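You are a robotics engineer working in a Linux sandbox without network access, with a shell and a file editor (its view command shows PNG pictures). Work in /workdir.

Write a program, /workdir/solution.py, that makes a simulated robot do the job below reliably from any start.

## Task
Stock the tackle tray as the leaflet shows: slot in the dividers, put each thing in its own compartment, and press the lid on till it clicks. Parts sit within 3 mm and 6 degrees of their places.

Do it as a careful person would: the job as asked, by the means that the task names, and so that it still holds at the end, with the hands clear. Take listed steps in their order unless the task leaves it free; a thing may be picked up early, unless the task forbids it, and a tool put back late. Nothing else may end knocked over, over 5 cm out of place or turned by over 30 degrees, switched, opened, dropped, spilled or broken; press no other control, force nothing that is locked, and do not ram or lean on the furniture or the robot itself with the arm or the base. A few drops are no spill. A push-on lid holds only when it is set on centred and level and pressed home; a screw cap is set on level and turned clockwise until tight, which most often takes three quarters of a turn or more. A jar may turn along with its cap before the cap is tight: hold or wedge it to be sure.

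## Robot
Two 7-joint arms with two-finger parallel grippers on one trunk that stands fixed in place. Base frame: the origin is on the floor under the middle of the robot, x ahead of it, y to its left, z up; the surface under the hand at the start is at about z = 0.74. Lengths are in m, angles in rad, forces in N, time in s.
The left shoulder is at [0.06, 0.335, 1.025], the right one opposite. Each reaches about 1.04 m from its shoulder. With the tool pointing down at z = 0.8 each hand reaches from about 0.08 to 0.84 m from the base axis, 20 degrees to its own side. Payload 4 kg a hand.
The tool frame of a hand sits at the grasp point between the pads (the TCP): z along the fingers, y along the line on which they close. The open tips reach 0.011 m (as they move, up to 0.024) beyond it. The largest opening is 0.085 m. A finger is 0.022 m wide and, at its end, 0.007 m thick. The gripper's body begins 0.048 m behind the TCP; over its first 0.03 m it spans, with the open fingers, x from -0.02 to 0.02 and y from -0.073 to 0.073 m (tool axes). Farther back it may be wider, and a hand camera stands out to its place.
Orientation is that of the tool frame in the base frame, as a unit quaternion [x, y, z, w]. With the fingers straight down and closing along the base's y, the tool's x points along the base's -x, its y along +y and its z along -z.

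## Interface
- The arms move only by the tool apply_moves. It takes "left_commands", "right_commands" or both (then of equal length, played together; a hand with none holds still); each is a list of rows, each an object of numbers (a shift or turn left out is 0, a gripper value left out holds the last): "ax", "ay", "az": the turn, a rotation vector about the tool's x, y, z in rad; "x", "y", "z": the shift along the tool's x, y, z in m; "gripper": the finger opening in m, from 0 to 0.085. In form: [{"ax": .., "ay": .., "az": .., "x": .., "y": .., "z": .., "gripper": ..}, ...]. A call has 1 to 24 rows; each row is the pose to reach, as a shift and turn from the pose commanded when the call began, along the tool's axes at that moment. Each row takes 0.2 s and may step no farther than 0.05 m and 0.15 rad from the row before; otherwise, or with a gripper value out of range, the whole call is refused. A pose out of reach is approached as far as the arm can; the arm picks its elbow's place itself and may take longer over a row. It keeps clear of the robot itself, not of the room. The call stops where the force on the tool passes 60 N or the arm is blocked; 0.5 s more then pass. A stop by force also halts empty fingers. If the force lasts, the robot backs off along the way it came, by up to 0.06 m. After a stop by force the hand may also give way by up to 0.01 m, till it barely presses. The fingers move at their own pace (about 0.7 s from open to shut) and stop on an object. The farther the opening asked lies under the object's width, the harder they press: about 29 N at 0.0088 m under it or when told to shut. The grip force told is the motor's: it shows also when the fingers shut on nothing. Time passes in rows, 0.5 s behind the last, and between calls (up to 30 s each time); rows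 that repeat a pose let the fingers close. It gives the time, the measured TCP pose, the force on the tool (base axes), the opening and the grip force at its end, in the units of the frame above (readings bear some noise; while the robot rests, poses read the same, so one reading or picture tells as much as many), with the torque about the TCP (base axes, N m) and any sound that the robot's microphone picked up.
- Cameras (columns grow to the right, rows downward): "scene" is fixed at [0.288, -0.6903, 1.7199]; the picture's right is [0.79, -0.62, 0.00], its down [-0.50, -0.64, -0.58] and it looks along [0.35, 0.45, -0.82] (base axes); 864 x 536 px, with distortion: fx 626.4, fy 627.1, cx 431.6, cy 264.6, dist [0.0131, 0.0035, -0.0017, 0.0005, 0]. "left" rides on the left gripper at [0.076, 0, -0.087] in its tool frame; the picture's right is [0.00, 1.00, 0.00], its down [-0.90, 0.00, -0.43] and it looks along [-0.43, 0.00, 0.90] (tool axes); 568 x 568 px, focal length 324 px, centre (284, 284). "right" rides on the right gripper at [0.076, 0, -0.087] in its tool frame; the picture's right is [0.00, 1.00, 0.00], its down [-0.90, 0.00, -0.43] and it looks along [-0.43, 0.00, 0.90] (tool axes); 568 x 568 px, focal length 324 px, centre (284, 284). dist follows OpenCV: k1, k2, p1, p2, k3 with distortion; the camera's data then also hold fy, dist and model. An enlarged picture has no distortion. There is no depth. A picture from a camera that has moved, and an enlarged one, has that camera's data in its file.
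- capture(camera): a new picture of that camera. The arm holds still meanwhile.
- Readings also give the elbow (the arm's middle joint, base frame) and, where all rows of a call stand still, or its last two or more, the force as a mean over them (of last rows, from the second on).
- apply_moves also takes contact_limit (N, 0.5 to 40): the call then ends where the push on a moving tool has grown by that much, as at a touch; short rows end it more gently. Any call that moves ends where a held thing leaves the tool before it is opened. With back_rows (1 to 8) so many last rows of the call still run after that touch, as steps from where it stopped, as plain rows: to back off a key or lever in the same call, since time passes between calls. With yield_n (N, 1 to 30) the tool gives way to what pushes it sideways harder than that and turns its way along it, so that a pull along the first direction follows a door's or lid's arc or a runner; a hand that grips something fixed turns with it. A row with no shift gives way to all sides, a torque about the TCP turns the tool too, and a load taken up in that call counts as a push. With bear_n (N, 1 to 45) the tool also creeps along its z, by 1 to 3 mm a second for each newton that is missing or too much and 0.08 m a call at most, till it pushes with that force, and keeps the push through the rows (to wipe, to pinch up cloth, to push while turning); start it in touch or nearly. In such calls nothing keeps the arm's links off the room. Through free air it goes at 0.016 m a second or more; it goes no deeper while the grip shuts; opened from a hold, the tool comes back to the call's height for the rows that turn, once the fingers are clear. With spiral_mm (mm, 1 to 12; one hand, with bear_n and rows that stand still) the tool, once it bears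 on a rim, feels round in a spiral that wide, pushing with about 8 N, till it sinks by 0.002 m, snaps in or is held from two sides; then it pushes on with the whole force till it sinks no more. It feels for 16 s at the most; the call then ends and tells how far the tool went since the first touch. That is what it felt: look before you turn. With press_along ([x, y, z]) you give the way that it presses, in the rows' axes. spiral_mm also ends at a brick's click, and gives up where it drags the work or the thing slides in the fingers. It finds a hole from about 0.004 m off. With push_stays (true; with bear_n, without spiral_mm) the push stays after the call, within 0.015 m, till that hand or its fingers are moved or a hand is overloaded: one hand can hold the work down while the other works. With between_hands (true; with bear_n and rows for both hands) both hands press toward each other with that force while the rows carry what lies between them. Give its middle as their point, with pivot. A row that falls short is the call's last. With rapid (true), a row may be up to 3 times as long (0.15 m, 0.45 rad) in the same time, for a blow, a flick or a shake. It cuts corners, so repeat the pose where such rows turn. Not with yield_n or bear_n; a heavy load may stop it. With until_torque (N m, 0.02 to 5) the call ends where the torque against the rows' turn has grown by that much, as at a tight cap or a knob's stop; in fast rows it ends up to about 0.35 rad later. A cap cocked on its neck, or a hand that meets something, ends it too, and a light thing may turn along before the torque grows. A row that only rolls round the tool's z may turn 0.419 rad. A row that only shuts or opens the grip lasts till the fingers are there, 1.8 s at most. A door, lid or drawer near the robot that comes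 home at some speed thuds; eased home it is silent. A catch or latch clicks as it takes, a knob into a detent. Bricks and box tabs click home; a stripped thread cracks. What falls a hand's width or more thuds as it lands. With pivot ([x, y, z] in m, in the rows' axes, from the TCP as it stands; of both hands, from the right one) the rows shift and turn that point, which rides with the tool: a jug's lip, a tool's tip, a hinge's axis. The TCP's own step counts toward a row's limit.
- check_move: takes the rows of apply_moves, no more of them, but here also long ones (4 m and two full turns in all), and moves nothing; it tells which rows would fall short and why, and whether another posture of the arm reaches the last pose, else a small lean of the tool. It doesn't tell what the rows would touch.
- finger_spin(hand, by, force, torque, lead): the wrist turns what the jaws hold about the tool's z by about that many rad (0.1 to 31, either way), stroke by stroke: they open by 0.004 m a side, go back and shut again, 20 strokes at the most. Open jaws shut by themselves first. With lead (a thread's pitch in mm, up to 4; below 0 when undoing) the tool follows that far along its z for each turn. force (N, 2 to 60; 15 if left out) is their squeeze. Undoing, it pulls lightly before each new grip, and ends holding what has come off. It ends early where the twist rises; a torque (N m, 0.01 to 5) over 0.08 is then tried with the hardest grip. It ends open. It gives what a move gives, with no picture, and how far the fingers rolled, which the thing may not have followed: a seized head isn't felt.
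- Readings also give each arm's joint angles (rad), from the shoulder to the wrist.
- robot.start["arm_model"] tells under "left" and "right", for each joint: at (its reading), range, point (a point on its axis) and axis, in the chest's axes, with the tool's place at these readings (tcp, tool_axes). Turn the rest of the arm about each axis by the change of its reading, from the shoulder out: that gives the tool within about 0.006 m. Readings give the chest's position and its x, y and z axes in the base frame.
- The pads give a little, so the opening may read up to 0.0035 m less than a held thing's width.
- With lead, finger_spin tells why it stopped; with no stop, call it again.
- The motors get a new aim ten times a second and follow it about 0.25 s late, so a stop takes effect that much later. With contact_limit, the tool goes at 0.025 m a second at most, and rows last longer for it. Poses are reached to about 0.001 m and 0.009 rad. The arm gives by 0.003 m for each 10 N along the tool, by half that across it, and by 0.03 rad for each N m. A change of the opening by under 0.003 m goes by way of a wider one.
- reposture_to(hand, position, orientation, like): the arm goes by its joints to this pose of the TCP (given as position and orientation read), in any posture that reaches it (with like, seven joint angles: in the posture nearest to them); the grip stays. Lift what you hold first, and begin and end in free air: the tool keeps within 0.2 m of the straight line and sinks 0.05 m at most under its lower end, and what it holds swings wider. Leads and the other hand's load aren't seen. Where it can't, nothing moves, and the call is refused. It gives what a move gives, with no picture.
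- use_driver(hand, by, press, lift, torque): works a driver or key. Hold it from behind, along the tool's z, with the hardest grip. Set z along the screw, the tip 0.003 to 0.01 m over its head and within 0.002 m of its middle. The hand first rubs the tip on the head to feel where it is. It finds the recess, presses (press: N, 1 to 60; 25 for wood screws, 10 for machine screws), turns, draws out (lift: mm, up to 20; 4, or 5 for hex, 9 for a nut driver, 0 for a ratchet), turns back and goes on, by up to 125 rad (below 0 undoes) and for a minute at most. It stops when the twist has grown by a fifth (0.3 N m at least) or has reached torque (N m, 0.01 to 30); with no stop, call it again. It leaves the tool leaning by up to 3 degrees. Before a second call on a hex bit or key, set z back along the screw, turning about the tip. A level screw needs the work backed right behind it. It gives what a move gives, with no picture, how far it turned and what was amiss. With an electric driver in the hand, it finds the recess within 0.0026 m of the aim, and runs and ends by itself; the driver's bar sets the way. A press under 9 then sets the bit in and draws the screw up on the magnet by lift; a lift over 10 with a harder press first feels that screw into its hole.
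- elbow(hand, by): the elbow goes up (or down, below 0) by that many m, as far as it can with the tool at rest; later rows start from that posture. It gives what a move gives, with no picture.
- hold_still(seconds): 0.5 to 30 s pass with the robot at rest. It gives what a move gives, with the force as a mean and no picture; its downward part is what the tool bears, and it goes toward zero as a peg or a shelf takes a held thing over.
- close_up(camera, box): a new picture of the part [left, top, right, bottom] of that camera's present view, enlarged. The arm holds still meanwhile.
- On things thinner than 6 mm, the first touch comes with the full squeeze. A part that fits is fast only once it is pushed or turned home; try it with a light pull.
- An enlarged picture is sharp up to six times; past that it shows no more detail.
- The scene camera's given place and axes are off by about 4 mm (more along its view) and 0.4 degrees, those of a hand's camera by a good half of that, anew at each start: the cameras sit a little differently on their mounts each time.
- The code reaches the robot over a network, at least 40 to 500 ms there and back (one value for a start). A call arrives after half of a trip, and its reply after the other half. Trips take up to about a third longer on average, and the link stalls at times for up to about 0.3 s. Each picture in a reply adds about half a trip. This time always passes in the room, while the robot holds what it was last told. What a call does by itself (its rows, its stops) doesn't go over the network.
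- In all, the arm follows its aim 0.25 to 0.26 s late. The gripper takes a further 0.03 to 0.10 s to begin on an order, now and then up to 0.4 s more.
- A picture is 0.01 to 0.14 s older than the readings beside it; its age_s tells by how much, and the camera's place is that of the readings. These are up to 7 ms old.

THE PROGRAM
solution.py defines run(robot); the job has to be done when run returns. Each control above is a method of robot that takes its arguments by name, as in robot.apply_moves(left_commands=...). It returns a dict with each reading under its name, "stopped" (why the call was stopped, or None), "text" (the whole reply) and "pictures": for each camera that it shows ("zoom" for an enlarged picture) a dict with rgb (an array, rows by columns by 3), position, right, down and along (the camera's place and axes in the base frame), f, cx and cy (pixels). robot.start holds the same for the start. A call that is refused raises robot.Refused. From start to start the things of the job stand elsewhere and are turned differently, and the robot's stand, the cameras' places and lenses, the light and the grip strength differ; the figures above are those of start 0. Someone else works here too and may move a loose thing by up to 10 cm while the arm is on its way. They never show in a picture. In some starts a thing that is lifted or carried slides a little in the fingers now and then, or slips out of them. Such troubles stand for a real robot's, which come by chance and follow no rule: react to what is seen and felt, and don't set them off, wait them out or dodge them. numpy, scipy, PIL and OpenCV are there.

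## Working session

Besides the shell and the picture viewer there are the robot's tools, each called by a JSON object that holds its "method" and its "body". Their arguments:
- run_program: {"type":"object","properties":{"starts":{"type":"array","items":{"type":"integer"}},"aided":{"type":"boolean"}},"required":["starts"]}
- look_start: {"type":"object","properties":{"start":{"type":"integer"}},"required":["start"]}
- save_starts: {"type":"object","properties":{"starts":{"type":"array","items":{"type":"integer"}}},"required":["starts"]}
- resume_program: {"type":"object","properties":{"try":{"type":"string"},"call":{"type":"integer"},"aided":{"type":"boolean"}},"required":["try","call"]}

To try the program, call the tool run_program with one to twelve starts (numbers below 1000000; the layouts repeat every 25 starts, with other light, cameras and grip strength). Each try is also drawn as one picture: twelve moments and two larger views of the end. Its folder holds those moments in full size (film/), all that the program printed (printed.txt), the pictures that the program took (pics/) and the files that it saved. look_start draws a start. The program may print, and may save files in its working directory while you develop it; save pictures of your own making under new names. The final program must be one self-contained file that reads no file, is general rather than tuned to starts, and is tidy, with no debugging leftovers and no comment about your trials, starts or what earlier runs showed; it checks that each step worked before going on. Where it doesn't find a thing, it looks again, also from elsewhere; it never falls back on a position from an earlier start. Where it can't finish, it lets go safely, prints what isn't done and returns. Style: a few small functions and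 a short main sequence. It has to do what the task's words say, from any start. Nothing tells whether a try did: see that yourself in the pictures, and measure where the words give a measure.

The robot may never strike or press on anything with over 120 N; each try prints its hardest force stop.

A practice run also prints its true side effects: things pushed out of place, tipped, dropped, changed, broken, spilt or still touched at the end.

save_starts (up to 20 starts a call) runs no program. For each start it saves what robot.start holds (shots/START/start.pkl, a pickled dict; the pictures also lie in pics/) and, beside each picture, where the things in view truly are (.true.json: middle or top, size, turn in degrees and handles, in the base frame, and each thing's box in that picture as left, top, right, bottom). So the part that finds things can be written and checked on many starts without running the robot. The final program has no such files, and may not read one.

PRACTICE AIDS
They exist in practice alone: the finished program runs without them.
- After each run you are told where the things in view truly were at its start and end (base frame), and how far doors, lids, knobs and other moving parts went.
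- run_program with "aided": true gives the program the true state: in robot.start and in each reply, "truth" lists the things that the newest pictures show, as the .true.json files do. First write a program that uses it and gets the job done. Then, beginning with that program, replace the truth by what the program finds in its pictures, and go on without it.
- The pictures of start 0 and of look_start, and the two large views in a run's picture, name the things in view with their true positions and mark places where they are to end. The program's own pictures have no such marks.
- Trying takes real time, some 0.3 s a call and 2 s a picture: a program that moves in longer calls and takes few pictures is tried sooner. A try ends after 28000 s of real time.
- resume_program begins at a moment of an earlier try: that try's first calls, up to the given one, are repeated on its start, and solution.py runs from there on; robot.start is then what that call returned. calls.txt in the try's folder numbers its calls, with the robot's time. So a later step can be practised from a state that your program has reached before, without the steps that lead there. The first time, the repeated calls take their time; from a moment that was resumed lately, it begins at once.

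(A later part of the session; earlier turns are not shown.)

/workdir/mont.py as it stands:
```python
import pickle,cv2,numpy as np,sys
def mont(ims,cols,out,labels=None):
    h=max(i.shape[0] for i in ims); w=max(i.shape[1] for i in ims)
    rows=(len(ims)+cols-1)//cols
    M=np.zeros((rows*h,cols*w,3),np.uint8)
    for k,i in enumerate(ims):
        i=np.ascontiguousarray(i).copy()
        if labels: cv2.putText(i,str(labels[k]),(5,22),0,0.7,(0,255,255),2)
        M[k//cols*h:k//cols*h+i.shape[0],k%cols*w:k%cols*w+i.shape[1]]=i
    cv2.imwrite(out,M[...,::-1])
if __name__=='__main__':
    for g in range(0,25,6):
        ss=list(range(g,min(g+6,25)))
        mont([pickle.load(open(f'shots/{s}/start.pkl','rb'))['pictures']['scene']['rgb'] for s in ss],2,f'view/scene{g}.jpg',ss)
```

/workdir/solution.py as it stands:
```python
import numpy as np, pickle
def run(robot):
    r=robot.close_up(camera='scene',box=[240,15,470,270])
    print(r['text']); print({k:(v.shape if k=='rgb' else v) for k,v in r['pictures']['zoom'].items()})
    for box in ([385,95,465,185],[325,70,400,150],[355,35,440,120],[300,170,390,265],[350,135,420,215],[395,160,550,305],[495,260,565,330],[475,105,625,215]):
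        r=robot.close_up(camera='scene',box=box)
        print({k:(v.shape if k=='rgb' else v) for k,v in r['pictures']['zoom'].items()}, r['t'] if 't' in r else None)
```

View /workdir/view/a.jpg

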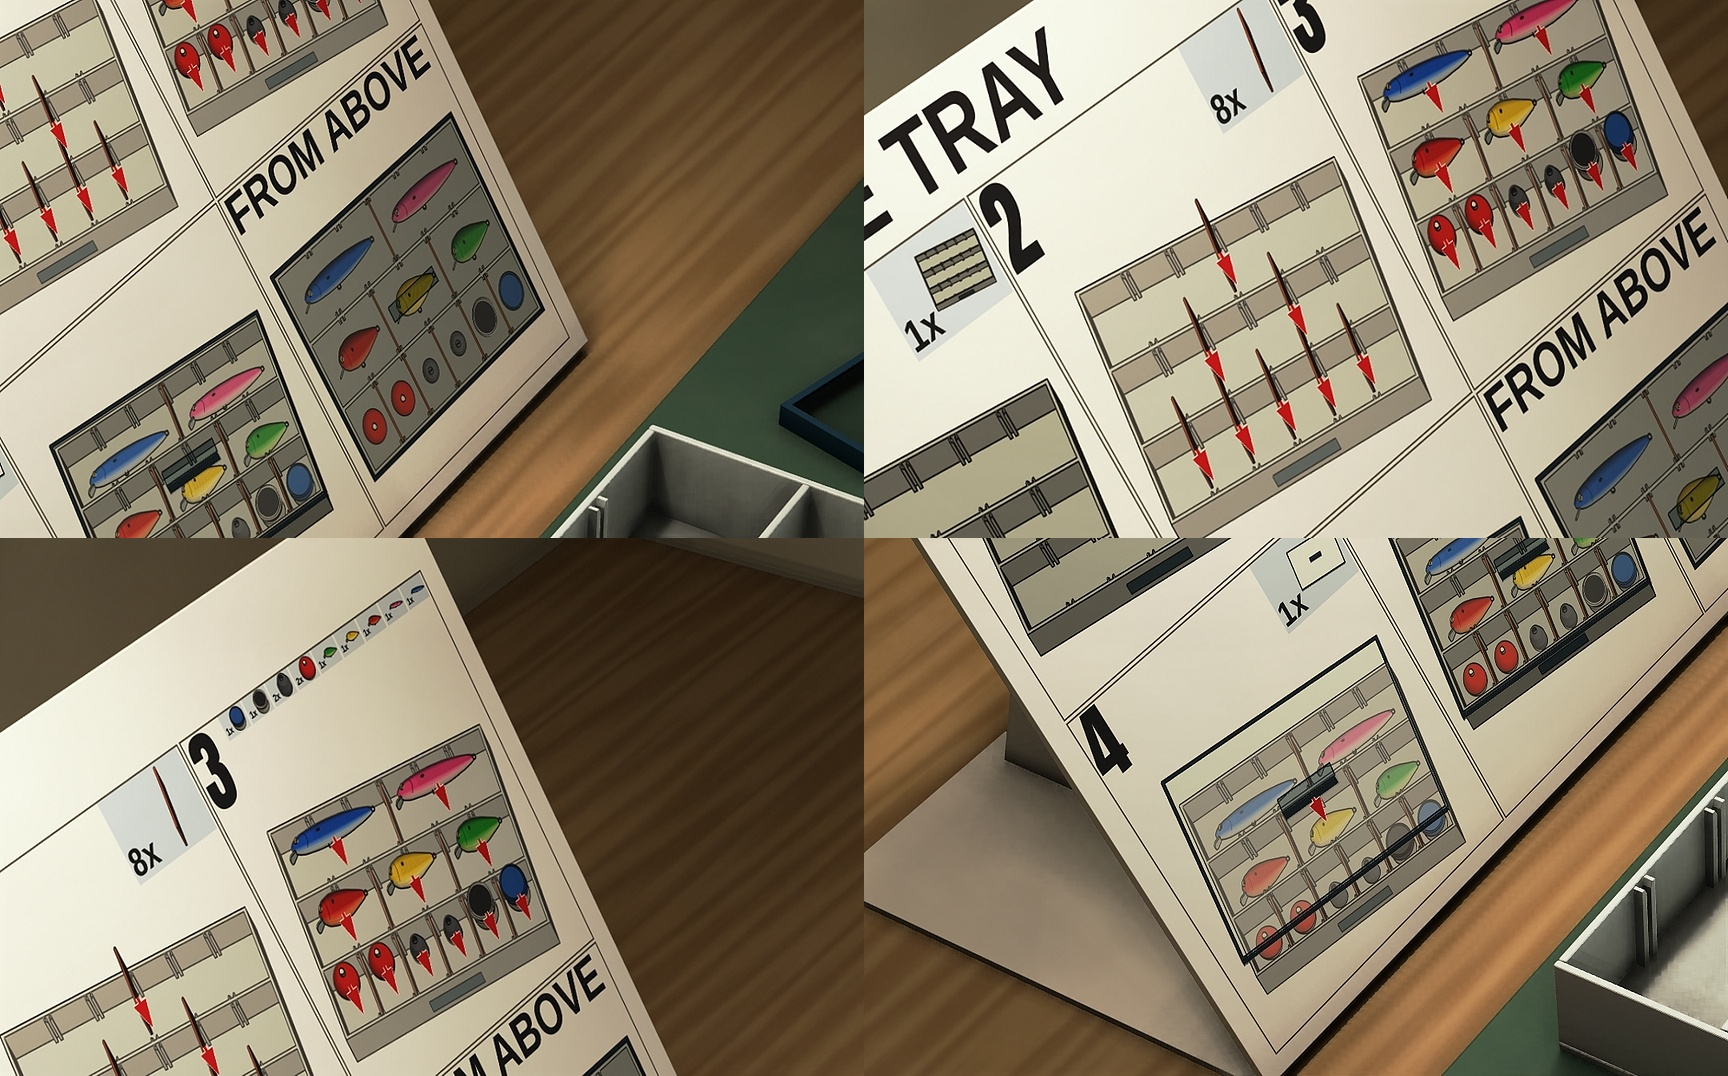

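View /workdir/view/b.jpg

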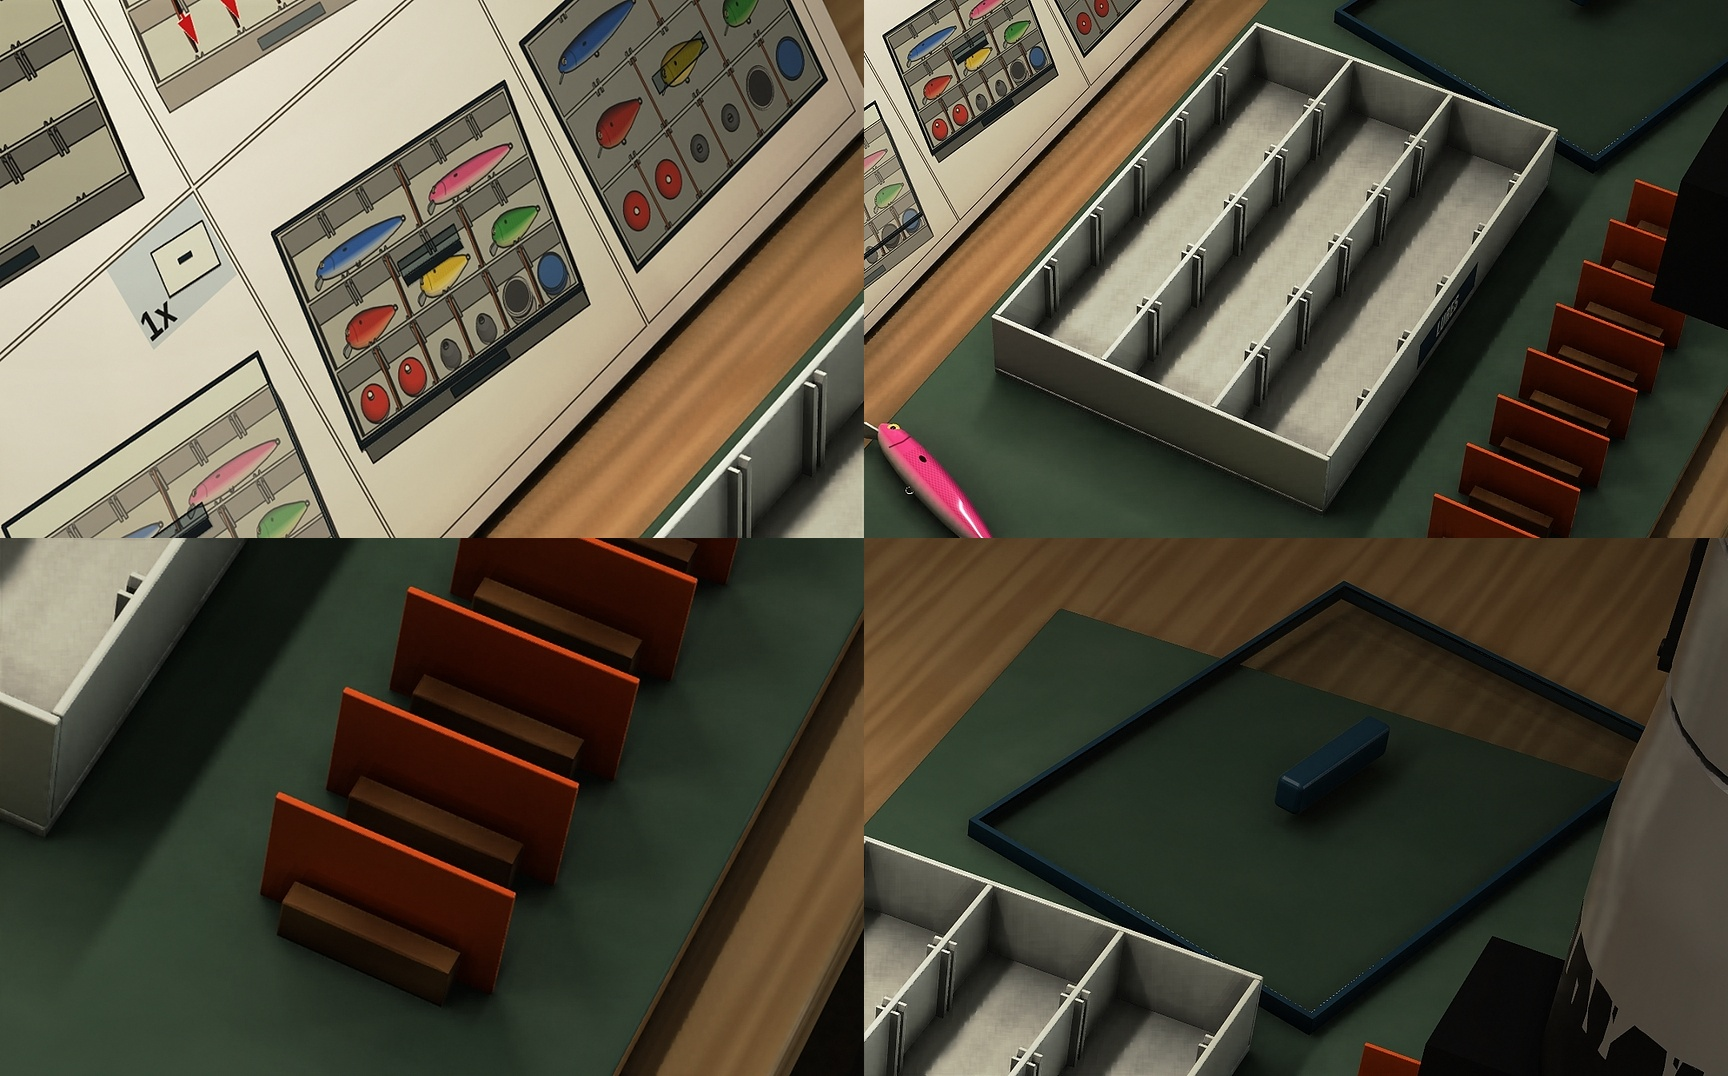

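```bash
cd /workdir; cat > lib0.py <<'E'
import numpy as np, pickle, time
from scipy.spatial.transform import Rotation as Rot
DOWN=np.diag([-1.,1,-1])
def tool(yaw=0,pitch=0,roll=0):
    return Rot.from_euler('z',yaw,degrees=True).as_matrix()@DOWN@Rot.from_euler('YX',[pitch,roll],degrees=True).as_matrix()
class Arm:
    def __init__(s,robot,side):
        s.r=robot;s.side=side;s.take(robot.start);s.cp=s.p.copy();s.cR=s.R.copy()
    def take(s,d):
        s.d=d;s.p=np.array(d[s.side+'_position']);s.R=Rot.from_quat(d[s.side+'_orientation']).as_matrix()
    def go(s,p=None,R=None,g=None,step=.04,hold=0,quiet=False,**kw):
        p=s.cp if p is None else np.array(p,float);R=s.cR if R is None else R
        d=s.cR.T@(p-s.cp);w=Rot.from_matrix(s.cR.T@R).as_rotvec()
        n=int(max(np.linalg.norm(d)/step,np.linalg.norm(w)/.14))+1
        if n+hold>24:
            s.go((p+s.cp)/2,s.cR@Rot.from_rotvec(w/2).as_matrix(),g,step,quiet=True);return s.go(p,R,g,step,hold,**kw)
        rows=[dict(zip(('x','y','z','ax','ay','az'),map(float,np.r_[d,w]*min(k+1,n)/n))) for k in range(n+hold)]
        if g is not None:
            for r in rows:r['gripper']=g
        t=time.time()
        o=s.r.apply_moves(**{s.side+'_commands':rows},**kw);s.take(o);s.cp=p;s.cR=R
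        if not quiet: print(s.side,'t',o['t'],'p',s.p,'err',np.round((s.p-p)*1e3,1),np.round(Rot.from_matrix(s.R@R.T).as_rotvec()*1e3,1),'q',o[s.side+'_joint angles'],'F',o[s.side+'_contact_force'],'gap',o[s.side+'_finger_gap'],o['stopped'],list(o['pictures']),round(time.time()-t,1))
        if o['stopped']: s.cp=s.p.copy()
        return o
    def pic(s,box=None):
        o=s.r.capture(camera=s.side) if box is None else s.r.close_up(camera=s.side,box=box)
        P=list(o['pictures'].values())[0];P['tp']=s.p;P['tR']=s.R;P['cp']=s.cp;P['cR']=s.cR;P['side']=s.side
        PICS.append(P);return o
PICS=[]
E
cat lib0.py > solution.py; cat >> solution.py <<'E'
def run(robot):
    R=Arm(robot,'right');L=Arm(robot,'left')
    o=L.go([.35,.42,1.05]);print(o['text']);print(o.keys())
    c=np.array([.62,-.23,0])
    for yaw,z,pitch in ((0,.92,0),(0,.92,25),(45,.92,25),(90,.92,25),(90,.86,0),(135,.92,25),(180,.95,25)):
        T=tool(yaw,pitch)
        cam=T@[.076,0,-.087];al=T@[-.43,0,.9]+0.25*(T@[.9,0,.43])
        p=np.array([0,0,z]);hit=p+cam+al*(.785-z-cam[2])/al[2]
        p[:2]=(c-hit)[:2]
        R.go(p,T);o=R.pic()
        if yaw==0 and pitch==0: print(o['text'],o.keys())
        if pitch==25 and yaw in(0,90):
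            R.pic([84,0,484,400]);R.pic([184,100,384,300]);R.pic([234,150,334,250])
    print(robot.check_move(right_commands=[dict(x=.5,y=0,z=0)]))
    print(robot.check_move(right_commands=[dict(az=-3.)]))
    print(robot.check_move(right_commands=[dict(az=1.)]))
    R.go([.6,-.23,.9],tool(0,0))
    for k in range(3): R.go()
    for d in ([.0003,0,0],[0,.0003,0],[0,-.0003,0],[0,0,-.03],[0,0,-.03]): R.go(R.cp+d)
    R.go([.55,-.52,.95],tool(0,25));R.pic();R.pic([184,100,384,300])
    R.go([.55,-.50,.95],tool(90,10));R.pic()
    R.go([.5,-.50,.87],tool(0,-10));R.pic()
    pickle.dump(PICS,open('pics.pkl','wb'))
E
```

```text
(no output)
```

{"method": "run_program", "body": {"starts": [22]}}

```text
start 22: the program ran to its end; ended at 43 s after 40 calls; force stops 1, the hardest at 68 N; side effects: split shot pot on the floor; lure tray is still touched; picture: runs/005_start22/film.png
truly, at the start (base frame, m): divider middle [0.47, -0.104, 0.767], turned 0.0 degrees; divider middle [0.47, -0.14, 0.767], turned 0.0 degrees; divider middle [0.47, -0.176, 0.767], turned 0.0 degrees; divider middle [0.47, -0.212, 0.767], turned 0.0 degrees; divider middle [0.47, -0.248, 0.767], turned 0.0 degrees; divider middle [0.47, -0.284, 0.767], turned 0.0 degrees; divider middle [0.47, -0.32, 0.767], turned 0.0 degrees; divider middle [0.47, -0.356, 0.767], turned 0.0 degrees; blue minnow lure middle [0.793, 0.014, 0.751], turned -158.0 degrees; pink minnow lure middle [0.635, -0.026, 0.758], turned 135.0 degrees; red crankbait middle [0.715, 0.159, 0.759], turned -81.0 degrees; yellow crankbait middle [0.597, 0.138, 0.759], turned 121.0 degrees; green crankbait middle [0.52, 0.118, 0.759], turned -17.0 degrees; round bobber middle [0.662, 0.1, 0.766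], turned -36.0 degrees; round bobber middle [0.418, -0.051, 0.766], turned 83.0 degrees; bell sinker middle [0.785, 0.099, 0.752], turned -27.0 degrees
truly, at the end (base frame, m): divider middle [0.317, -0.076, 0.751], turned 25.0 degrees; divider middle [0.359, -0.124, 0.767], turned 3.0 degrees; divider middle [0.363, -0.158, 0.767], turned 3.0 degrees; divider middle [0.366, -0.194, 0.767], turned 3.0 degrees; divider middle [0.368, -0.23, 0.767], turned 3.0 degrees; divider middle [0.372, -0.266, 0.767], turned 3.0 degrees; divider middle [0.372, -0.305, 0.767], turned 3.0 degrees; divider middle [0.392, -0.338, 0.767], turned 3.0 degrees; blue minnow lure middle [0.789, 0.021, 0.748], turned -160.0 degrees; pink minnow lure middle [0.584, -0.01, 0.759], turned 164.0 degrees; red crankbait middle [0.607, 0.19, 0.759], turned -79.0 degrees; yellow crankbait middle [0.492, 0.162, 0.759], turned 125.0 degrees; green crankbait middle [0.414, 0.138, 0.759], turned -14.0 degrees; round bobber middle [0.556, 0.128, 0.766], turned -31.0 degrees; round bobber middle [0.317, -0.037, 0.766], turned 86.0 degrees; bell sinker middle [0.785, 0.099, 0.752], turned -27.0 degrees
d': None, 'text': 'every row is in reach', 'every row is in reach': '', 'pictures': {}}
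right t 25.4 p [ 0.5912 -0.234   0.8222] err [ -8.8  -4.  -77.8] [  371.4   -84.4 -2042.6] q [-0.548, 1.105, -1.292, 1.812, 1.426, 1.011, -0.164] F [-0.2, -0.3, -0.6] gap 0.0851 None [] 4.7
right t 26.4 p [ 0.5914 -0.2344  0.8223] err [ -8.6  -4.4 -77.7] [  373.7   -86.8 -2042.3] q [-0.55, 1.105, -1.292, 1.813, 1.428, 1.009, -0.164] F [-0.6, 0.6, -1.0] gap 0.0851 None [] 2.1
right t 27.3 p [ 0.5913 -0.2344  0.8222] err [ -8.7  -4.4 -77.8] [  373.7   -86.8 -2042.3] q [-0.55, 1.105, -1.292, 1.813, 1.428, 1.009, -0.164] F [0.2, 0.5, -0.1] gap 0.0851 None [] 0.8
right t 28.2 p [ 0.5913 -0.2344  0.8222] err [ -8.7  -4.4 -77.8] [  373.7   -86.8 -2042.3] q [-0.55, 1.105, -1.292, 1.813, 1.428, 1.009, -0.164] F [-0.9, -1.2, 0.0] gap 0.0851 None [] 0.8
right t 29.1 p [ 0.5913 -0.2344  0.8222] err [ -9.   -4.4 -77.8] [  373.7   -86.8 -2042.3] q [-0.55, 1.105, -1.292, 1.813, 1.428, 1.009, -0.164] F [0.2, 0.2, -0.3] gap 0.0851 None [] 0.9
right t 30.1 p [ 0.5913 -0.2344  0.8222] err [ -9.   -4.7 -77.8] [  373.7   -86.8 -2042.3] q [-0.55, 1.105, -1.292, 1.813, 1.428, 1.009, -0.164] F [0.0, 0.5, 1.4] gap 0.0851 None [] 1.1
right t 31.0 p [ 0.5913 -0.2344  0.8222] err [ -9.   -4.4 -77.8] [  373.7   -86.8 -2042.3] q [-0.55, 1.105, -1.292, 1.813, 1.428, 1.009, -0.164] F [0.1, 1.0, 0.2] gap 0.0851 None [] 1.1
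right t 31.9 p [ 0.5995 -0.2292  0.8043] err [ -0.8   0.8 -65.7] [  363.4   -60.2 -2036. ] q [-0.529, 1.141, -1.262, 1.777, 1.431, 0.988, -0.136] F [-5.9, 0.2, 21.4] gap 0.0864 None [] 2.2
right t 32.9 p [ 0.6087 -0.2188  0.7937] err [  8.4  11.2 -46.3] [  370.1   -36.  -2028.4] q [-0.51, 1.183, -1.262, 1.737, 1.44, 0.988, -0.113] F [-10.2, 4.2, 47.8] gap 0.0816 None [] 1.8
right t 35.5 p [ 0.3897 -0.0792  0.8088] err [-160.3  440.8 -141.2] [  298.7  -123.8 -2048. ] q [-0.248, 1.365, -1.501, 2.529, 2.154, 1.367, -1.278] F [-0.4, 0.2, -1.3] gap 0.085 None [] 6.8
right t 39.3 p [ 0.4067 -0.0893  0.816 ] err [-143.3  410.7 -134. ] [  298.8  -124.5 -2048.5] q [-0.211, 1.063, -1.368, 2.047, 1.325, 1.082, 0.897] F [0.1, 0.4, 0.3] gap 0.085 None [] 4.9
right t 42.9 p [ 0.4521 -0.0386  0.7885] err [-47.9 461.4 -81.5] [  381.5  -170.6 -1864.1] q [0.19, 1.016, -1.052, 1.848, 1.384, 1.154, -0.658] F [-1.8, -0.1, 4.6] gap 0.0858 stopped in row 12 (right hand): the force on the tool passed its limit at 68 N (the readings are from after the stop); the commanded pose is now the measured one [] 5.3
```

```bash
cd /workdir; head -c 7000 runs/005_start22/printed.txt; cat runs/005_start22/calls.txt | cut -c1-150 | head -8; ls runs/005_start22
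```

```text
left t 3.4 p [0.3499 0.418  1.0498] err [-0.1 -2.  -0.2] [-6. -4.  0.] q [-1.604, 0.318, -1.621, 1.822, 0.321, 1.346, 3.047] F [-0.5, -0.5, 0.6] gap 0.0851 None [] 3.0
t: 3.4
left_position: [0.3499, 0.418, 1.0498]
left_orientation: [0.0, 1.0, -0.003, 0.002]
left_contact_force: [-0.5, -0.5, 0.6]
left_torque: [0.03, 0.03, 0.01]
left_finger_gap: 0.0851
left_gripper_force: 0.0
left_joint angles: [-1.604, 0.318, -1.621, 1.822, 0.321, 1.346, 3.047]
left_elbow: [0.0454, 0.4547, 1.4235]
right_position: [0.4901, -0.2358, 0.9949]
right_orientation: [0.0, 1.0, 0.0, 0.0]
right_contact_force: [0.1, -0.6, 0.2]
right_torque: [-0.01, 0.0, 0.01]
right_finger_gap: 0.0851
right_gripper_force: 0.0
right_joint angles: [-0.459, 0.59, -1.105, 1.56, 0.538, 1.326, 2.431]
right_elbow: [0.2605, -0.4425, 1.3762]
left joints allow a turn about the tool's z of: [0.873, -6.283]
chest position: [0.0001, -0.0001, 1.0248]
chest axes: [[1.0, 0.0, 0.0], [0.0, 1.0, 0.0], [0.0, 0.0, 1.0]]
dict_keys(['stopped', 'text', 't', 'left_position', 'left_orientation', 'left_contact_force', 'left_torque', 'left_finger_gap', 'left_gripper_force', 'left_joint angles', 'left_elbow', 'right_position', 'right_orientation', 'right_contact_force', 'right_torque', 'right_finger_gap', 'right_gripper_force', 'right_joint angles', 'right_elbow', "left joints allow a turn about the tool's z of", 'chest position', 'chest axes', 'pictures'])
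right t 5.1 p [ 0.6495 -0.2299  0.9183] err [-1.3  0.1 -1.7] [0. 4. 2.] q [-0.197, 0.956, -0.915, 1.059, 0.712, 1.421, 2.566] F [-0.5, -0.5, 0.7] gap 0.0851 None [] 1.4
taken dict_keys(['stopped', 'text', 'taken', 'pictures'])
right t 7.2 p [ 0.6838 -0.2302  0.92  ] err [-27.4  -0.2   0. ] [   2.4 -191.8    1.5] q [0.096, 1.269, -0.813, 0.152, 0.728, 2.005, 2.916] F [-0.2, 0.5, -0.4] gap 0.0851 None [] 1.7
right t 10.8 p [ 0.6695 -0.1981  0.9175] err [-15.  -32.6  -2.5] [  44.7 -192.4 -397.7] q [0.124, 1.306, -1.489, 0.344, 1.452, 2.051, 3.054] F [-0.7, 0.8, -0.3] gap 0.0851 None [] 2.0
right t 12.3 p [ 0.6593 -0.1909  0.9156] err [ 39.3 -52.1  -4.4] [  104.2  -184.4 -1044.4] q [0.099, 1.307, -1.536, 0.496, 1.496, 2.054, 3.061] F [1.1, -0.4, 0.8] gap 0.0851 None [] 1.2
right t 15.4 p [ 0.6297 -0.213   0.848 ] err [  9.7 -26.  -12. ] [  105.4  -185.6 -1048.3] q [-0.389, 1.333, -1.602, 1.501, 1.52, 1.531, 2.541] F [0.0, 0.6, 0.5] gap 0.0851 None [] 1.6
right t 17.7 p [ 0.6128 -0.1692  0.8871] err [ 57.3  -3.7 -32.9] [  277.3  -193.3 -1273. ] q [-0.063, 1.328, -1.632, 1.199, 1.564, 1.937, 3.06] F [-0.8, 0.7, 0.7] gap 0.0851 None [] 2.1
right t 19.0 p [ 0.6111 -0.1708  0.887 ] err [ 89.5  59.2 -63. ] [  370.9   -81.4 -2040.2] q [-0.07, 1.326, -1.634, 1.215, 1.562, 1.936, 3.06] F [0.4, -0.4, 0.4] gap 0.0851 None [] 1.0
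{'stopped': None, 'text': 'right hand would fall short: row 1 (row 1: joint 6, 7 at its end (1 is at the shoulder); short by 0.16 m and 0.0 rad; another posture of the arm reaches the last pose)', 'right hand would fall short': 'row 1 (row 1: joint 6, 7 at its end (1 is at the shoulder); short by 0.16 m and 0.0 rad; another posture of the arm reaches the last pose)', 'pictures': {}}
{'stopped': None, 'text': 'right hand would fall short: row 1 (row 1: joint 7 at its end (1 is at the shoulder); short by 0.0 m and 3.002 rad; another posture of the arm reaches the last pose)', 'right hand would fall short': 'row 1 (row 1: joint 7 at its end (1 is at the shoulder); short by 0.0 m and 3.002 rad; another posture of the arm reaches the last pose)', 'pictures': {}}
{'stopped': None, 'text': 'every row is in reach', 'every row is in reach': '', 'pictures': {}}
right t 25.4 p [ 0.5912 -0.234   0.8222] err [ -8.8  -4.  -77.8] [  371.4   -84.4 -2042.6] q [-0.548, 1.105, -1.292, 1.812, 1.426, 1.011, -0.164] F [-0.2, -0.3, -0.6] gap 0.0851 None [] 4.7
right t 26.4 p [ 0.5914 -0.2344  0.8223] err [ -8.6  -4.4 -77.7] [  373.7   -86.8 -2042.3] q [-0.55, 1.105, -1.292, 1.813, 1.428, 1.009, -0.164] F [-0.6, 0.6, -1.0] gap 0.0851 None [] 2.1
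right t 27.3 p [ 0.5913 -0.2344  0.8222] err [ -8.7  -4.4 -77.8] [  373.7   -86.8 -2042.3] q [-0.55, 1.105, -1.292, 1.813, 1.428, 1.009, -0.164] F [0.2, 0.5, -0.1] gap 0.0851 None [] 0.8
right t 28.2 p [ 0.5913 -0.2344  0.8222] err [ -8.7  -4.4 -77.8] [  373.7   -86.8 -2042.3] q [-0.55, 1.105, -1.292, 1.813, 1.428, 1.009, -0.164] F [-0.9, -1.2, 0.0] gap 0.0851 None [] 0.8
right t 29.1 p [ 0.5913 -0.2344  0.8222] err [ -9.   -4.4 -77.8] [  373.7   -86.8 -2042.3] q [-0.55, 1.105, -1.292, 1.813, 1.428, 1.009, -0.164] F [0.2, 0.2, -0.3] gap 0.0851 None [] 0.9
right t 30.1 p [ 0.5913 -0.2344  0.8222] err [ -9.   -4.7 -77.8] [  373.7   -86.8 -2042.3] q [-0.55, 1.105, -1.292, 1.813, 1.428, 1.009, -0.164] F [0.0, 0.5, 1.4] gap 0.0851 None [] 1.1
right t 31.0 p [ 0.5913 -0.2344  0.8222] err [ -9.   -4.4 -77.8] [  373.7   -86.8 -2042.3] q [-0.55, 1.105, -1.292, 1.813, 1.428, 1.009, -0.164] F [0.1, 1.0, 0.2] gap 0.0851 None [] 1.1
right t 31.9 p [ 0.5995 -0.2292  0.8043] err [ -0.8   0.8 -65.7] [  363.4   -60.2 -2036. ] q [-0.529, 1.141, -1.262, 1.777, 1.431, 0.988, -0.136] F [-5.9, 0.2, 21.4] gap 0.0864 None [] 2.2
right t 32.9 p [ 0.6087 -0.2188  0.7937] err [  8.4  11.2 -46.3] [  370.1   -36.  -2028.4] q [-0.51, 1.183, -1.262, 1.737, 1.44, 0.988, -0.113] F [-10.2, 4.2, 47.8] gap 0.0816 None [] 1.8
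right t 35.5 p [ 0.3897 -0.0792  0.8088] err [-160.3  440.8 -141.2] [  298.7  -123.8 -2048. ] q [-0.248, 1.365, -1.501, 2.529, 2.154, 1.367, -1.278] F [-0.4, 0.2, -1.3] gap 0.085 None [] 6.8
right t 39.3 p [ 0.4067 -0.0893  0.816 ] err [-143.3  410.7 -134. ] [  298.8  -124.5 -2048.5] q [-0.211, 1.063, -1.368, 2.047, 1.325, 1.082, 0.897] F [0.1, 0.4, 0.3] gap 0.085 None [] 4.9
right t 42.9 p [ 0.4521 -0.0386  0.7885] err [-47.9 461.4 -81.5] [  381.5  -170.6 -1864.1] q [0.19, 1.016, -1.052, 1.848, 1.384, 1.154, -0.658] F [-1.8, -0.1, 4.6] gap 0.0858 stopped in row 12 (right hand): the force on the tool passed its limit at 68 N (the readings are from after the stop); the commanded pose is now the measured one [] 5.3
1 3.4 s apply_moves
2 5.1 s apply_moves
3 5.3 s capture
4 7.2 s apply_moves
5 7.5 s capture
6 7.8 s close_up
7 8.2 s close_up
8 8.5 s close_up
calls.txt
film
film.png
pics
pics.pkl
printed.txt
solution.py
```

View /workdir/runs/005_start22/film.png

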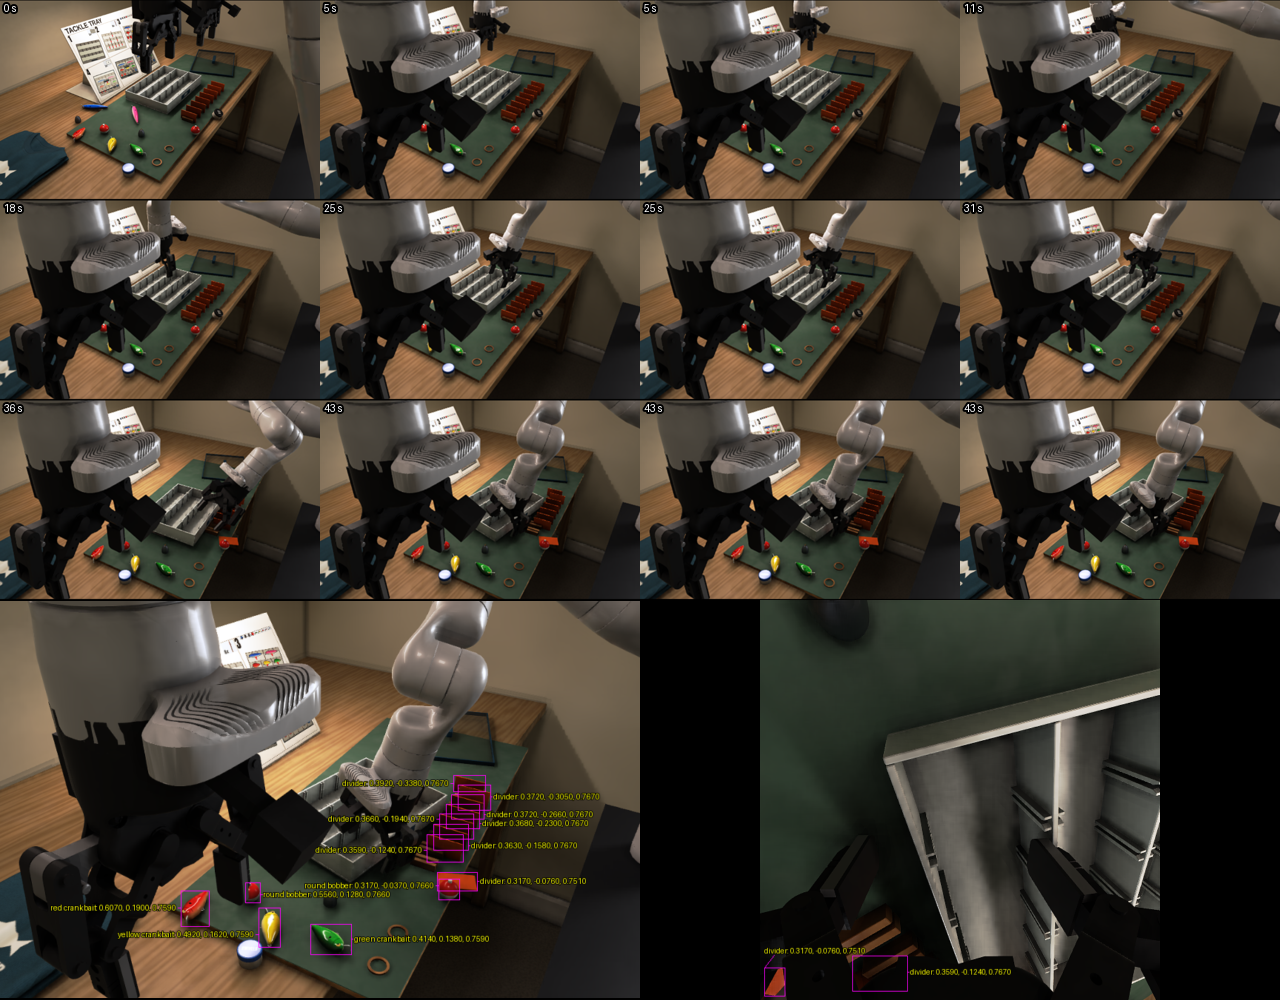

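```bash
cd /workdir; python3 - <<'E'
s=open('lib0.py').read()
s=s.replace("        if o['stopped']: s.cp=s.p.copy()\n","        if o['stopped']: s.cp=s.p.copy()\n        if np.linalg.norm(s.p-s.cp)>.012 or Rot.from_matrix(s.R@R.T).magnitude()>.04:\n            pickle.dump(PICS,open('pics.pkl','wb'));raise SystemExit('short '+o['text'])\n")
s=s.replace("'q',o[s.side+'_joint angles'],","'q7',o[s.side+'_joint angles'][6],").replace("list(o['pictures']),","")
open('lib0.py','w').write(s)
E
cat lib0.py > solution.py; cat >> solution.py <<'E'
def aim(c,yaw,z,pitch):
    T=tool(yaw,pitch)
    cam=T@[.076,0,-.087];al=T@[-.43,0,.9]+0.3*(T@[.9,0,.43])
    p=np.array([0,0,z]);hit=p+cam+al*(.785-z-cam[2])/al[2]
    p[:2]=(c-hit)[:2]
    return p,T
def run(robot):
    R=Arm(robot,'right');L=Arm(robot,'left')
    o=L.go([.4,.3,1.05])
    c=np.array([.62,-.23,0])
    for yaw,z,pitch in ((0,.92,-5),(-45,.92,0),(-90,.92,10),(-135,.92,10),(-180,.92,10),(-180,.87,10),(-225,.92,10),(-270,.92,10),(-180,.99,25)):
        R.go(*aim(c,yaw,z,pitch),hold=2);t=time.time();o=R.pic();t1=time.time()
        R.pic([84,0,484,400]);print(t1-t,time.time()-t1)
        if z==.87:
            R.pic([204,107,364,267]);R.pic([237,140,331,234])
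    R.go([.6,-.23,.9],tool(-180,0))
    for k in range(2): R.go()
    for d in [[.0003,0,0]]*4+[[-.0003,0,0]]*4+[[0,.0003,0]]*4+[[0,-.0003,0]]*4+[[0,0,-.01]]*3+[[0,0,.03]]:
        R.go(R.cp+d);R.pic([204,107,364,267])
    l=np.array([.56,-.55,0])
    R.go(*aim(l,-180,.96,10));R.pic();R.pic([84,0,484,400]);R.pic([204,107,364,267])
    R.go(*aim(l,-90,.96,10));R.pic([84,0,484,400]);R.pic([204,107,364,267])
    R.go(*aim(l,-90,.90,-25));R.pic();R.pic([204,107,364,267])
    pickle.dump(PICS,open('pics.pkl','wb'))
E
```

```text
(no output)
```

{"method": "run_program", "body": {"starts": [22]}}

```text
start 22: the program ran to its end; ended at 69 s after 83 calls; force stops 0; side effects: none; picture: runs/006_start22/film.png
truly, at the start (base frame, m): divider middle [0.47, -0.104, 0.767], turned 0.0 degrees; divider middle [0.47, -0.14, 0.767], turned 0.0 degrees; divider middle [0.47, -0.176, 0.767], turned 0.0 degrees; divider middle [0.47, -0.212, 0.767], turned 0.0 degrees; divider middle [0.47, -0.248, 0.767], turned 0.0 degrees; divider middle [0.47, -0.284, 0.767], turned 0.0 degrees; divider middle [0.47, -0.32, 0.767], turned 0.0 degrees; divider middle [0.47, -0.356, 0.767], turned 0.0 degrees; blue minnow lure middle [0.793, 0.014, 0.751], turned -158.0 degrees; pink minnow lure middle [0.635, -0.026, 0.758], turned 135.0 degrees; red crankbait middle [0.715, 0.159, 0.759], turned -81.0 degrees; yellow crankbait middle [0.597, 0.138, 0.759], turned 121.0 degrees; green crankbait middle [0.52, 0.118, 0.759], turned -17.0 degrees; round bobber middle [0.662, 0.1, 0.766], turned -36.0 degrees; round bobber middle [0.418, -0.051, 0.766], turned 83.0 degrees; bell sinker middle [0.785, 0.099, 0.752], turned -27.0 degrees
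truly, at the end (base frame, m): divider middle [0.47, -0.104, 0.767], turned 0.0 degrees; divider middle [0.47, -0.14, 0.767], turned 0.0 degrees; divider middle [0.47, -0.176, 0.767], turned 0.0 degrees; divider middle [0.47, -0.212, 0.767], turned 0.0 degrees; divider middle [0.47, -0.248, 0.767], turned 0.0 degrees; divider middle [0.47, -0.284, 0.767], turned 0.0 degrees; divider middle [0.47, -0.32, 0.767], turned 0.0 degrees; divider middle [0.47, -0.356, 0.767], turned 0.0 degrees; blue minnow lure middle [0.793, 0.014, 0.751], turned -158.0 degrees; pink minnow lure middle [0.635, -0.026, 0.758], turned 135.0 degrees; red crankbait middle [0.715, 0.159, 0.759], turned -81.0 degrees; yellow crankbait middle [0.597, 0.138, 0.759], turned 121.0 degrees; green crankbait middle [0.52, 0.118, 0.759], turned -17.0 degrees; round bobber middle [0.662, 0.1, 0.766], turned -36.0 degrees; round bobber middle [0.418, -0.051, 0.766], turned 83.0 degrees; bell sinker middle [0.785, 0.099, 0.752], turned -27.0 degrees
right t 38.3 p [ 0.6013 -0.2303  0.9001] err [ 0.1 -0.3  0.1] [ 0. -2. -2.] q7 -0.227 F [-1.1, -0.7, 0.5] gap 0.0851 None 1.0
right t 39.5 p [ 0.6013 -0.2303  0.9001] err [ 0.4 -0.3  0.1] [ 0. -2. -2.] q7 -0.227 F [-0.1, 0.4, 0.4] gap 0.0851 None 0.9
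right t 40.8 p [ 0.6004 -0.2308  0.9   ] err [-0.2 -0.8  0. ] [ 0. -2. -2.] q7 -0.227 F [-0.3, 0.2, 0.5] gap 0.0851 None 1.0
right t 42.1 p [ 0.6005 -0.2307  0.9   ] err [ 0.2 -0.7  0. ] [ 0. -2. -2.] q7 -0.227 F [0.1, -0.3, -0.2] gap 0.0851 None 1.0
right t 43.4 p [ 0.5994 -0.2305  0.9008] err [-0.6 -0.5  0.8] [ 0. -2. -0.] q7 -0.229 F [-0.6, 0.4, 0.6] gap 0.0851 None 1.1
right t 44.6 p [ 0.5992 -0.2299  0.8998] err [-0.8 -0.2 -0.2] [ 0. -2. -2.] q7 -0.23 F [0.2, -0.4, -0.3] gap 0.0851 None 1.1
right t 45.9 p [ 0.5997 -0.2291  0.8997] err [-0.3  0.3 -0.3] [ 0. -2. -2.] q7 -0.23 F [-0.2, 0.4, 0.2] gap 0.0851 None 1.0
right t 47.2 p [ 0.5997 -0.2292  0.8998] err [-0.3 -0.1 -0.2] [ 0. -2. -2.] q7 -0.23 F [1.1, 0.2, 0.3] gap 0.0851 None 1.0
right t 48.5 p [ 0.6008 -0.2289  0.901 ] err [ 0.8 -0.1  1. ] [ 0. -2. -2.] q7 -0.23 F [0.2, 0.1, 1.1] gap 0.0851 None 1.1
right t 49.8 p [ 0.6007 -0.2289  0.9008] err [0.7 0.2 0.8] [ 0. -2. -2.] q7 -0.23 F [-0.1, -0.7, -0.7] gap 0.0851 None 1.1
right t 51.0 p [ 0.5997 -0.2292  0.8997] err [-0.3  0.2 -0.3] [ 0. -2. -2.] q7 -0.23 F [-0.3, -0.2, 0.5] gap 0.0851 None 1.0
right t 52.3 p [ 0.5998 -0.2292  0.9   ] err [-0.2  0.5  0. ] [ 0. -2. -2.] q7 -0.23 F [-0.7, -0.2, 0.2] gap 0.0851 None 1.1
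right t 53.6 p [ 0.6001 -0.2299  0.8999] err [ 0.1  0.1 -0.1] [ 0. -2. -2.] q7 -0.229 F [-0.3, -0.5, 0.5] gap 0.0851 None 1.1
right t 54.9 p [ 0.6001 -0.2302  0.889 ] err [ 0.1 -0.2 -1. ] [ 0. -2. -2.] q7 -0.229 F [-0.5, -0.8, -1.0] gap 0.0851 None 1.1
right t 56.1 p [ 0.6002 -0.2302  0.8795] err [ 0.2 -0.2 -0.5] [ 0. -2. -2.] q7 -0.23 F [-0.1, -0.1, 0.1] gap 0.0851 None 1.2
right t 57.4 p [ 0.6    -0.2305  0.8697] err [ 0.  -0.5 -0.3] [ 0. -2. -2.] q7 -0.23 F [0.5, -0.4, 0.2] gap 0.0851 None 1.0
right t 58.7 p [ 0.6006 -0.2301  0.8996] err [ 0.6 -0.1 -0.4] [ 0. -2. -2.] q7 -0.227 F [-0.4, -0.2, -0.2] gap 0.0851 None 1.0
right t 61.6 p [ 0.4945 -0.5499  0.9613] err [-0.2  0.1  1.3] [3.8 2.3 2.3] q7 0.552 F [-0.2, 0.2, 0.1] gap 0.0851 None 2.4
right t 65.7 p [ 0.5597 -0.6146  0.9597] err [-0.3  0.7 -0.3] [ 4.  0. -0.] q7 2.012 F [-0.2, 0.0, -0.2] gap 0.0851 None 4.3
right t 68.2 p [ 0.559  -0.5475  0.8996] err [-1.  -0.3 -0.4] [-0.1 -5.5  1.2] q7 1.346 F [-1.2, 0.2, 0.2] gap 0.0851 None 2.0
```

```bash
cd /workdir; cat runs/006_start22/printed.txt | cut -c1-150
```

```text
left t 1.8 p [0.4006 0.2993 1.0509] err [ 0.6 -0.7  0.9] [-2.  0.  2.] q7 2.978 F [-0.4, -0.7, -0.1] gap 0.0851 None 1.9
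right t 3.9 p [ 0.6495 -0.23    0.9192] err [-0.8  0.  -0.8] [-2.   1.2 -0.1] q7 2.505 F [-0.2, 0.2, 0.0] gap 0.0851 None 2.0
1.5027599334716797 1.4374632835388184
right t 7.0 p [ 0.6491 -0.2591  0.9196] err [-0.2  0.2 -0.4] [4.5 0.3 1.4] q7 1.897 F [0.6, -1.0, -0.5] gap 0.0851 None 2.1
2.2759039402008057 1.1509008407592773
right t 10.0 p [ 0.6193 -0.295   0.92  ] err [-0.7 -0.5  0. ] [-0.4 -4.1 -1.8] q7 1.314 F [-0.5, 0.4, -0.6] gap 0.0851 None 2.1
1.3195371627807617 1.2768778800964355
right t 13.0 p [ 0.5745 -0.2764  0.92  ] err [ 0.1 -0.8  0. ] [ 3.6  0.6 -2.5] q7 0.56 F [0.1, 0.2, -0.2] gap 0.0851 None 2.4
2.2172658443450928 1.3121094703674316
right t 16.0 p [ 0.5548 -0.2304  0.92  ] err [-0.7 -0.4  0. ] [ 5.6 -1.7  4.5] q7 -0.349 F [0.3, 0.4, 0.3] gap 0.0851 None 2.4
1.3730785846710205 1.1098530292510986
right t 18.2 p [ 0.5558 -0.2301  0.8701] err [-0.7 -0.1  0.1] [ 5.6 -1.7  4.5] q7 -0.374 F [0.7, 0.3, 0.3] gap 0.0851 None 1.6
1.9706833362579346 1.1869215965270996
right t 21.9 p [ 0.5757 -0.184   0.9203] err [1.3 0.4 0.3] [ 4.6 -0.7  3.1] q7 -1.189 F [-0.5, 0.3, -0.9] gap 0.0851 None 2.0
1.3452346324920654 1.2730615139007568
right t 24.9 p [ 0.62   -0.1653  0.9202] err [0.  0.2 0.2] [ 0.4 -1.3  1.5] q7 -1.852 F [-0.5, 0.2, 0.5] gap 0.0851 None 2.2
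2.0868303775787354 1.0743672847747803
right t 29.1 p [ 0.4956 -0.2309  0.9898] err [-0.7 -0.9 -0.2] [ 2.4 -1.2 -1.5] q7 -0.478 F [0.2, 0.5, 0.1] gap 0.0851 None 3.5
1.378079891204834 1.3443315029144287
right t 31.6 p [ 0.5997 -0.2303  0.8997] err [-0.3 -0.3 -0.3] [ 0.  0. -2.] q7 -0.229 F [1.2, 0.0, -0.1] gap 0.0851 None 2.3
right t 32.6 p [ 0.5996 -0.2303  0.9   ] err [-0.4 -0.3  0. ] [ 0. -2. -2.] q7 -0.229 F [-0.4, -0.4, 0.0] gap 0.0851 None 1.9
right t 33.5 p [ 0.5996 -0.2303  0.9   ] err [-0.4 -0.3  0. ] [ 0. -2. -2.] q7 -0.229 F [-0.6, 0.0, -0.3] gap 0.0851 None 1.0
right t 34.4 p [ 0.6005 -0.2296  0.9   ] err [0.2 0.4 0. ] [ 0. -2. -2.] q7 -0.229 F [-0.3, 0.5, -0.2] gap 0.0851 None 1.0
right t 35.7 p [ 0.6001 -0.2299  0.9002] err [-0.5  0.1  0.2] [ 0. -2. -2.] q7 -0.229 F [0.0, -0.9, 0.0] gap 0.0851 None 0.9
right t 37.0 p [ 0.6014 -0.2304  0.9001] err [ 0.5 -0.4  0.1] [ 0. -2. -2.] q7 -0.227 F [1.0, -0.2, -0.2] gap 0.0851 None 0.9
right t 38.3 p [ 0.6013 -0.2303  0.9001] err [ 0.1 -0.3  0.1] [ 0. -2. -2.] q7 -0.227 F [-1.1, -0.7, 0.5] gap 0.0851 None 1.0
right t 39.5 p [ 0.6013 -0.2303  0.9001] err [ 0.4 -0.3  0.1] [ 0. -2. -2.] q7 -0.227 F [-0.1, 0.4, 0.4] gap 0.0851 None 0.9
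right t 40.8 p [ 0.6004 -0.2308  0.9   ] err [-0.2 -0.8  0. ] [ 0. -2. -2.] q7 -0.227 F [-0.3, 0.2, 0.5] gap 0.0851 None 1.0
right t 42.1 p [ 0.6005 -0.2307  0.9   ] err [ 0.2 -0.7  0. ] [ 0. -2. -2.] q7 -0.227 F [0.1, -0.3, -0.2] gap 0.0851 None 1.0
right t 43.4 p [ 0.5994 -0.2305  0.9008] err [-0.6 -0.5  0.8] [ 0. -2. -0.] q7 -0.229 F [-0.6, 0.4, 0.6] gap 0.0851 None 1.1
right t 44.6 p [ 0.5992 -0.2299  0.8998] err [-0.8 -0.2 -0.2] [ 0. -2. -2.] q7 -0.23 F [0.2, -0.4, -0.3] gap 0.0851 None 1.1
right t 45.9 p [ 0.5997 -0.2291  0.8997] err [-0.3  0.3 -0.3] [ 0. -2. -2.] q7 -0.23 F [-0.2, 0.4, 0.2] gap 0.0851 None 1.0
right t 47.2 p [ 0.5997 -0.2292  0.8998] err [-0.3 -0.1 -0.2] [ 0. -2. -2.] q7 -0.23 F [1.1, 0.2, 0.3] gap 0.0851 None 1.0
right t 48.5 p [ 0.6008 -0.2289  0.901 ] err [ 0.8 -0.1  1. ] [ 0. -2. -2.] q7 -0.23 F [0.2, 0.1, 1.1] gap 0.0851 None 1.1
right t 49.8 p [ 0.6007 -0.2289  0.9008] err [0.7 0.2 0.8] [ 0. -2. -2.] q7 -0.23 F [-0.1, -0.7, -0.7] gap 0.0851 None 1.1
right t 51.0 p [ 0.5997 -0.2292  0.8997] err [-0.3  0.2 -0.3] [ 0. -2. -2.] q7 -0.23 F [-0.3, -0.2, 0.5] gap 0.0851 None 1.0
right t 52.3 p [ 0.5998 -0.2292  0.9   ] err [-0.2  0.5  0. ] [ 0. -2. -2.] q7 -0.23 F [-0.7, -0.2, 0.2] gap 0.0851 None 1.1
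right t 53.6 p [ 0.6001 -0.2299  0.8999] err [ 0.1  0.1 -0.1] [ 0. -2. -2.] q7 -0.229 F [-0.3, -0.5, 0.5] gap 0.0851 None 1.1
right t 54.9 p [ 0.6001 -0.2302  0.889 ] err [ 0.1 -0.2 -1. ] [ 0. -2. -2.] q7 -0.229 F [-0.5, -0.8, -1.0] gap 0.0851 None 1.1
right t 56.1 p [ 0.6002 -0.2302  0.8795] err [ 0.2 -0.2 -0.5] [ 0. -2. -2.] q7 -0.23 F [-0.1, -0.1, 0.1] gap 0.0851 None 1.2
right t 57.4 p [ 0.6    -0.2305  0.8697] err [ 0.  -0.5 -0.3] [ 0. -2. -2.] q7 -0.23 F [0.5, -0.4, 0.2] gap 0.0851 None 1.0
right t 58.7 p [ 0.6006 -0.2301  0.8996] err [ 0.6 -0.1 -0.4] [ 0. -2. -2.] q7 -0.227 F [-0.4, -0.2, -0.2] gap 0.0851 None 1.0
right t 61.6 p [ 0.4945 -0.5499  0.9613] err [-0.2  0.1  1.3] [3.8 2.3 2.3] q7 0.552 F [-0.2, 0.2, 0.1] gap 0.0851 None 2.4
right t 65.7 p [ 0.5597 -0.6146  0.9597] err [-0.3  0.7 -0.3] [ 4.  0. -0.] q7 2.012 F [-0.2, 0.0, -0.2] gap 0.0851 None 4.3
right t 68.2 p [ 0.559  -0.5475  0.8996] err [-1.  -0.3 -0.4] [-0.1 -5.5  1.2] q7 1.346 F [-1.2, 0.2, 0.2] gap 0.0851 None 2.0
```

```bash
cd /workdir; python3 -c "
from mont import *
P=pickle.load(open('runs/006_start22/pics.pkl','rb'));print(len(P),[(p['rgb'].shape[0],p['f']) for p in P[:14]])
ids=[0,9,11,12,13,19,len(P)-7,len(P)-5,len(P)-2]
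mont([P[i]['rgb'] for i in ids],3,'view/a.jpg',ids)"
```

```text
47 [(568, 323.8), (568, 459.8), (568, 323.8), (568, 459.8), (568, 323.8), (568, 459.8), (568, 323.8), (568, 459.8), (568, 323.8), (568, 459.8), (568, 323.8), (568, 459.8), (568, 1149.6), (568, 1956.8)]
```

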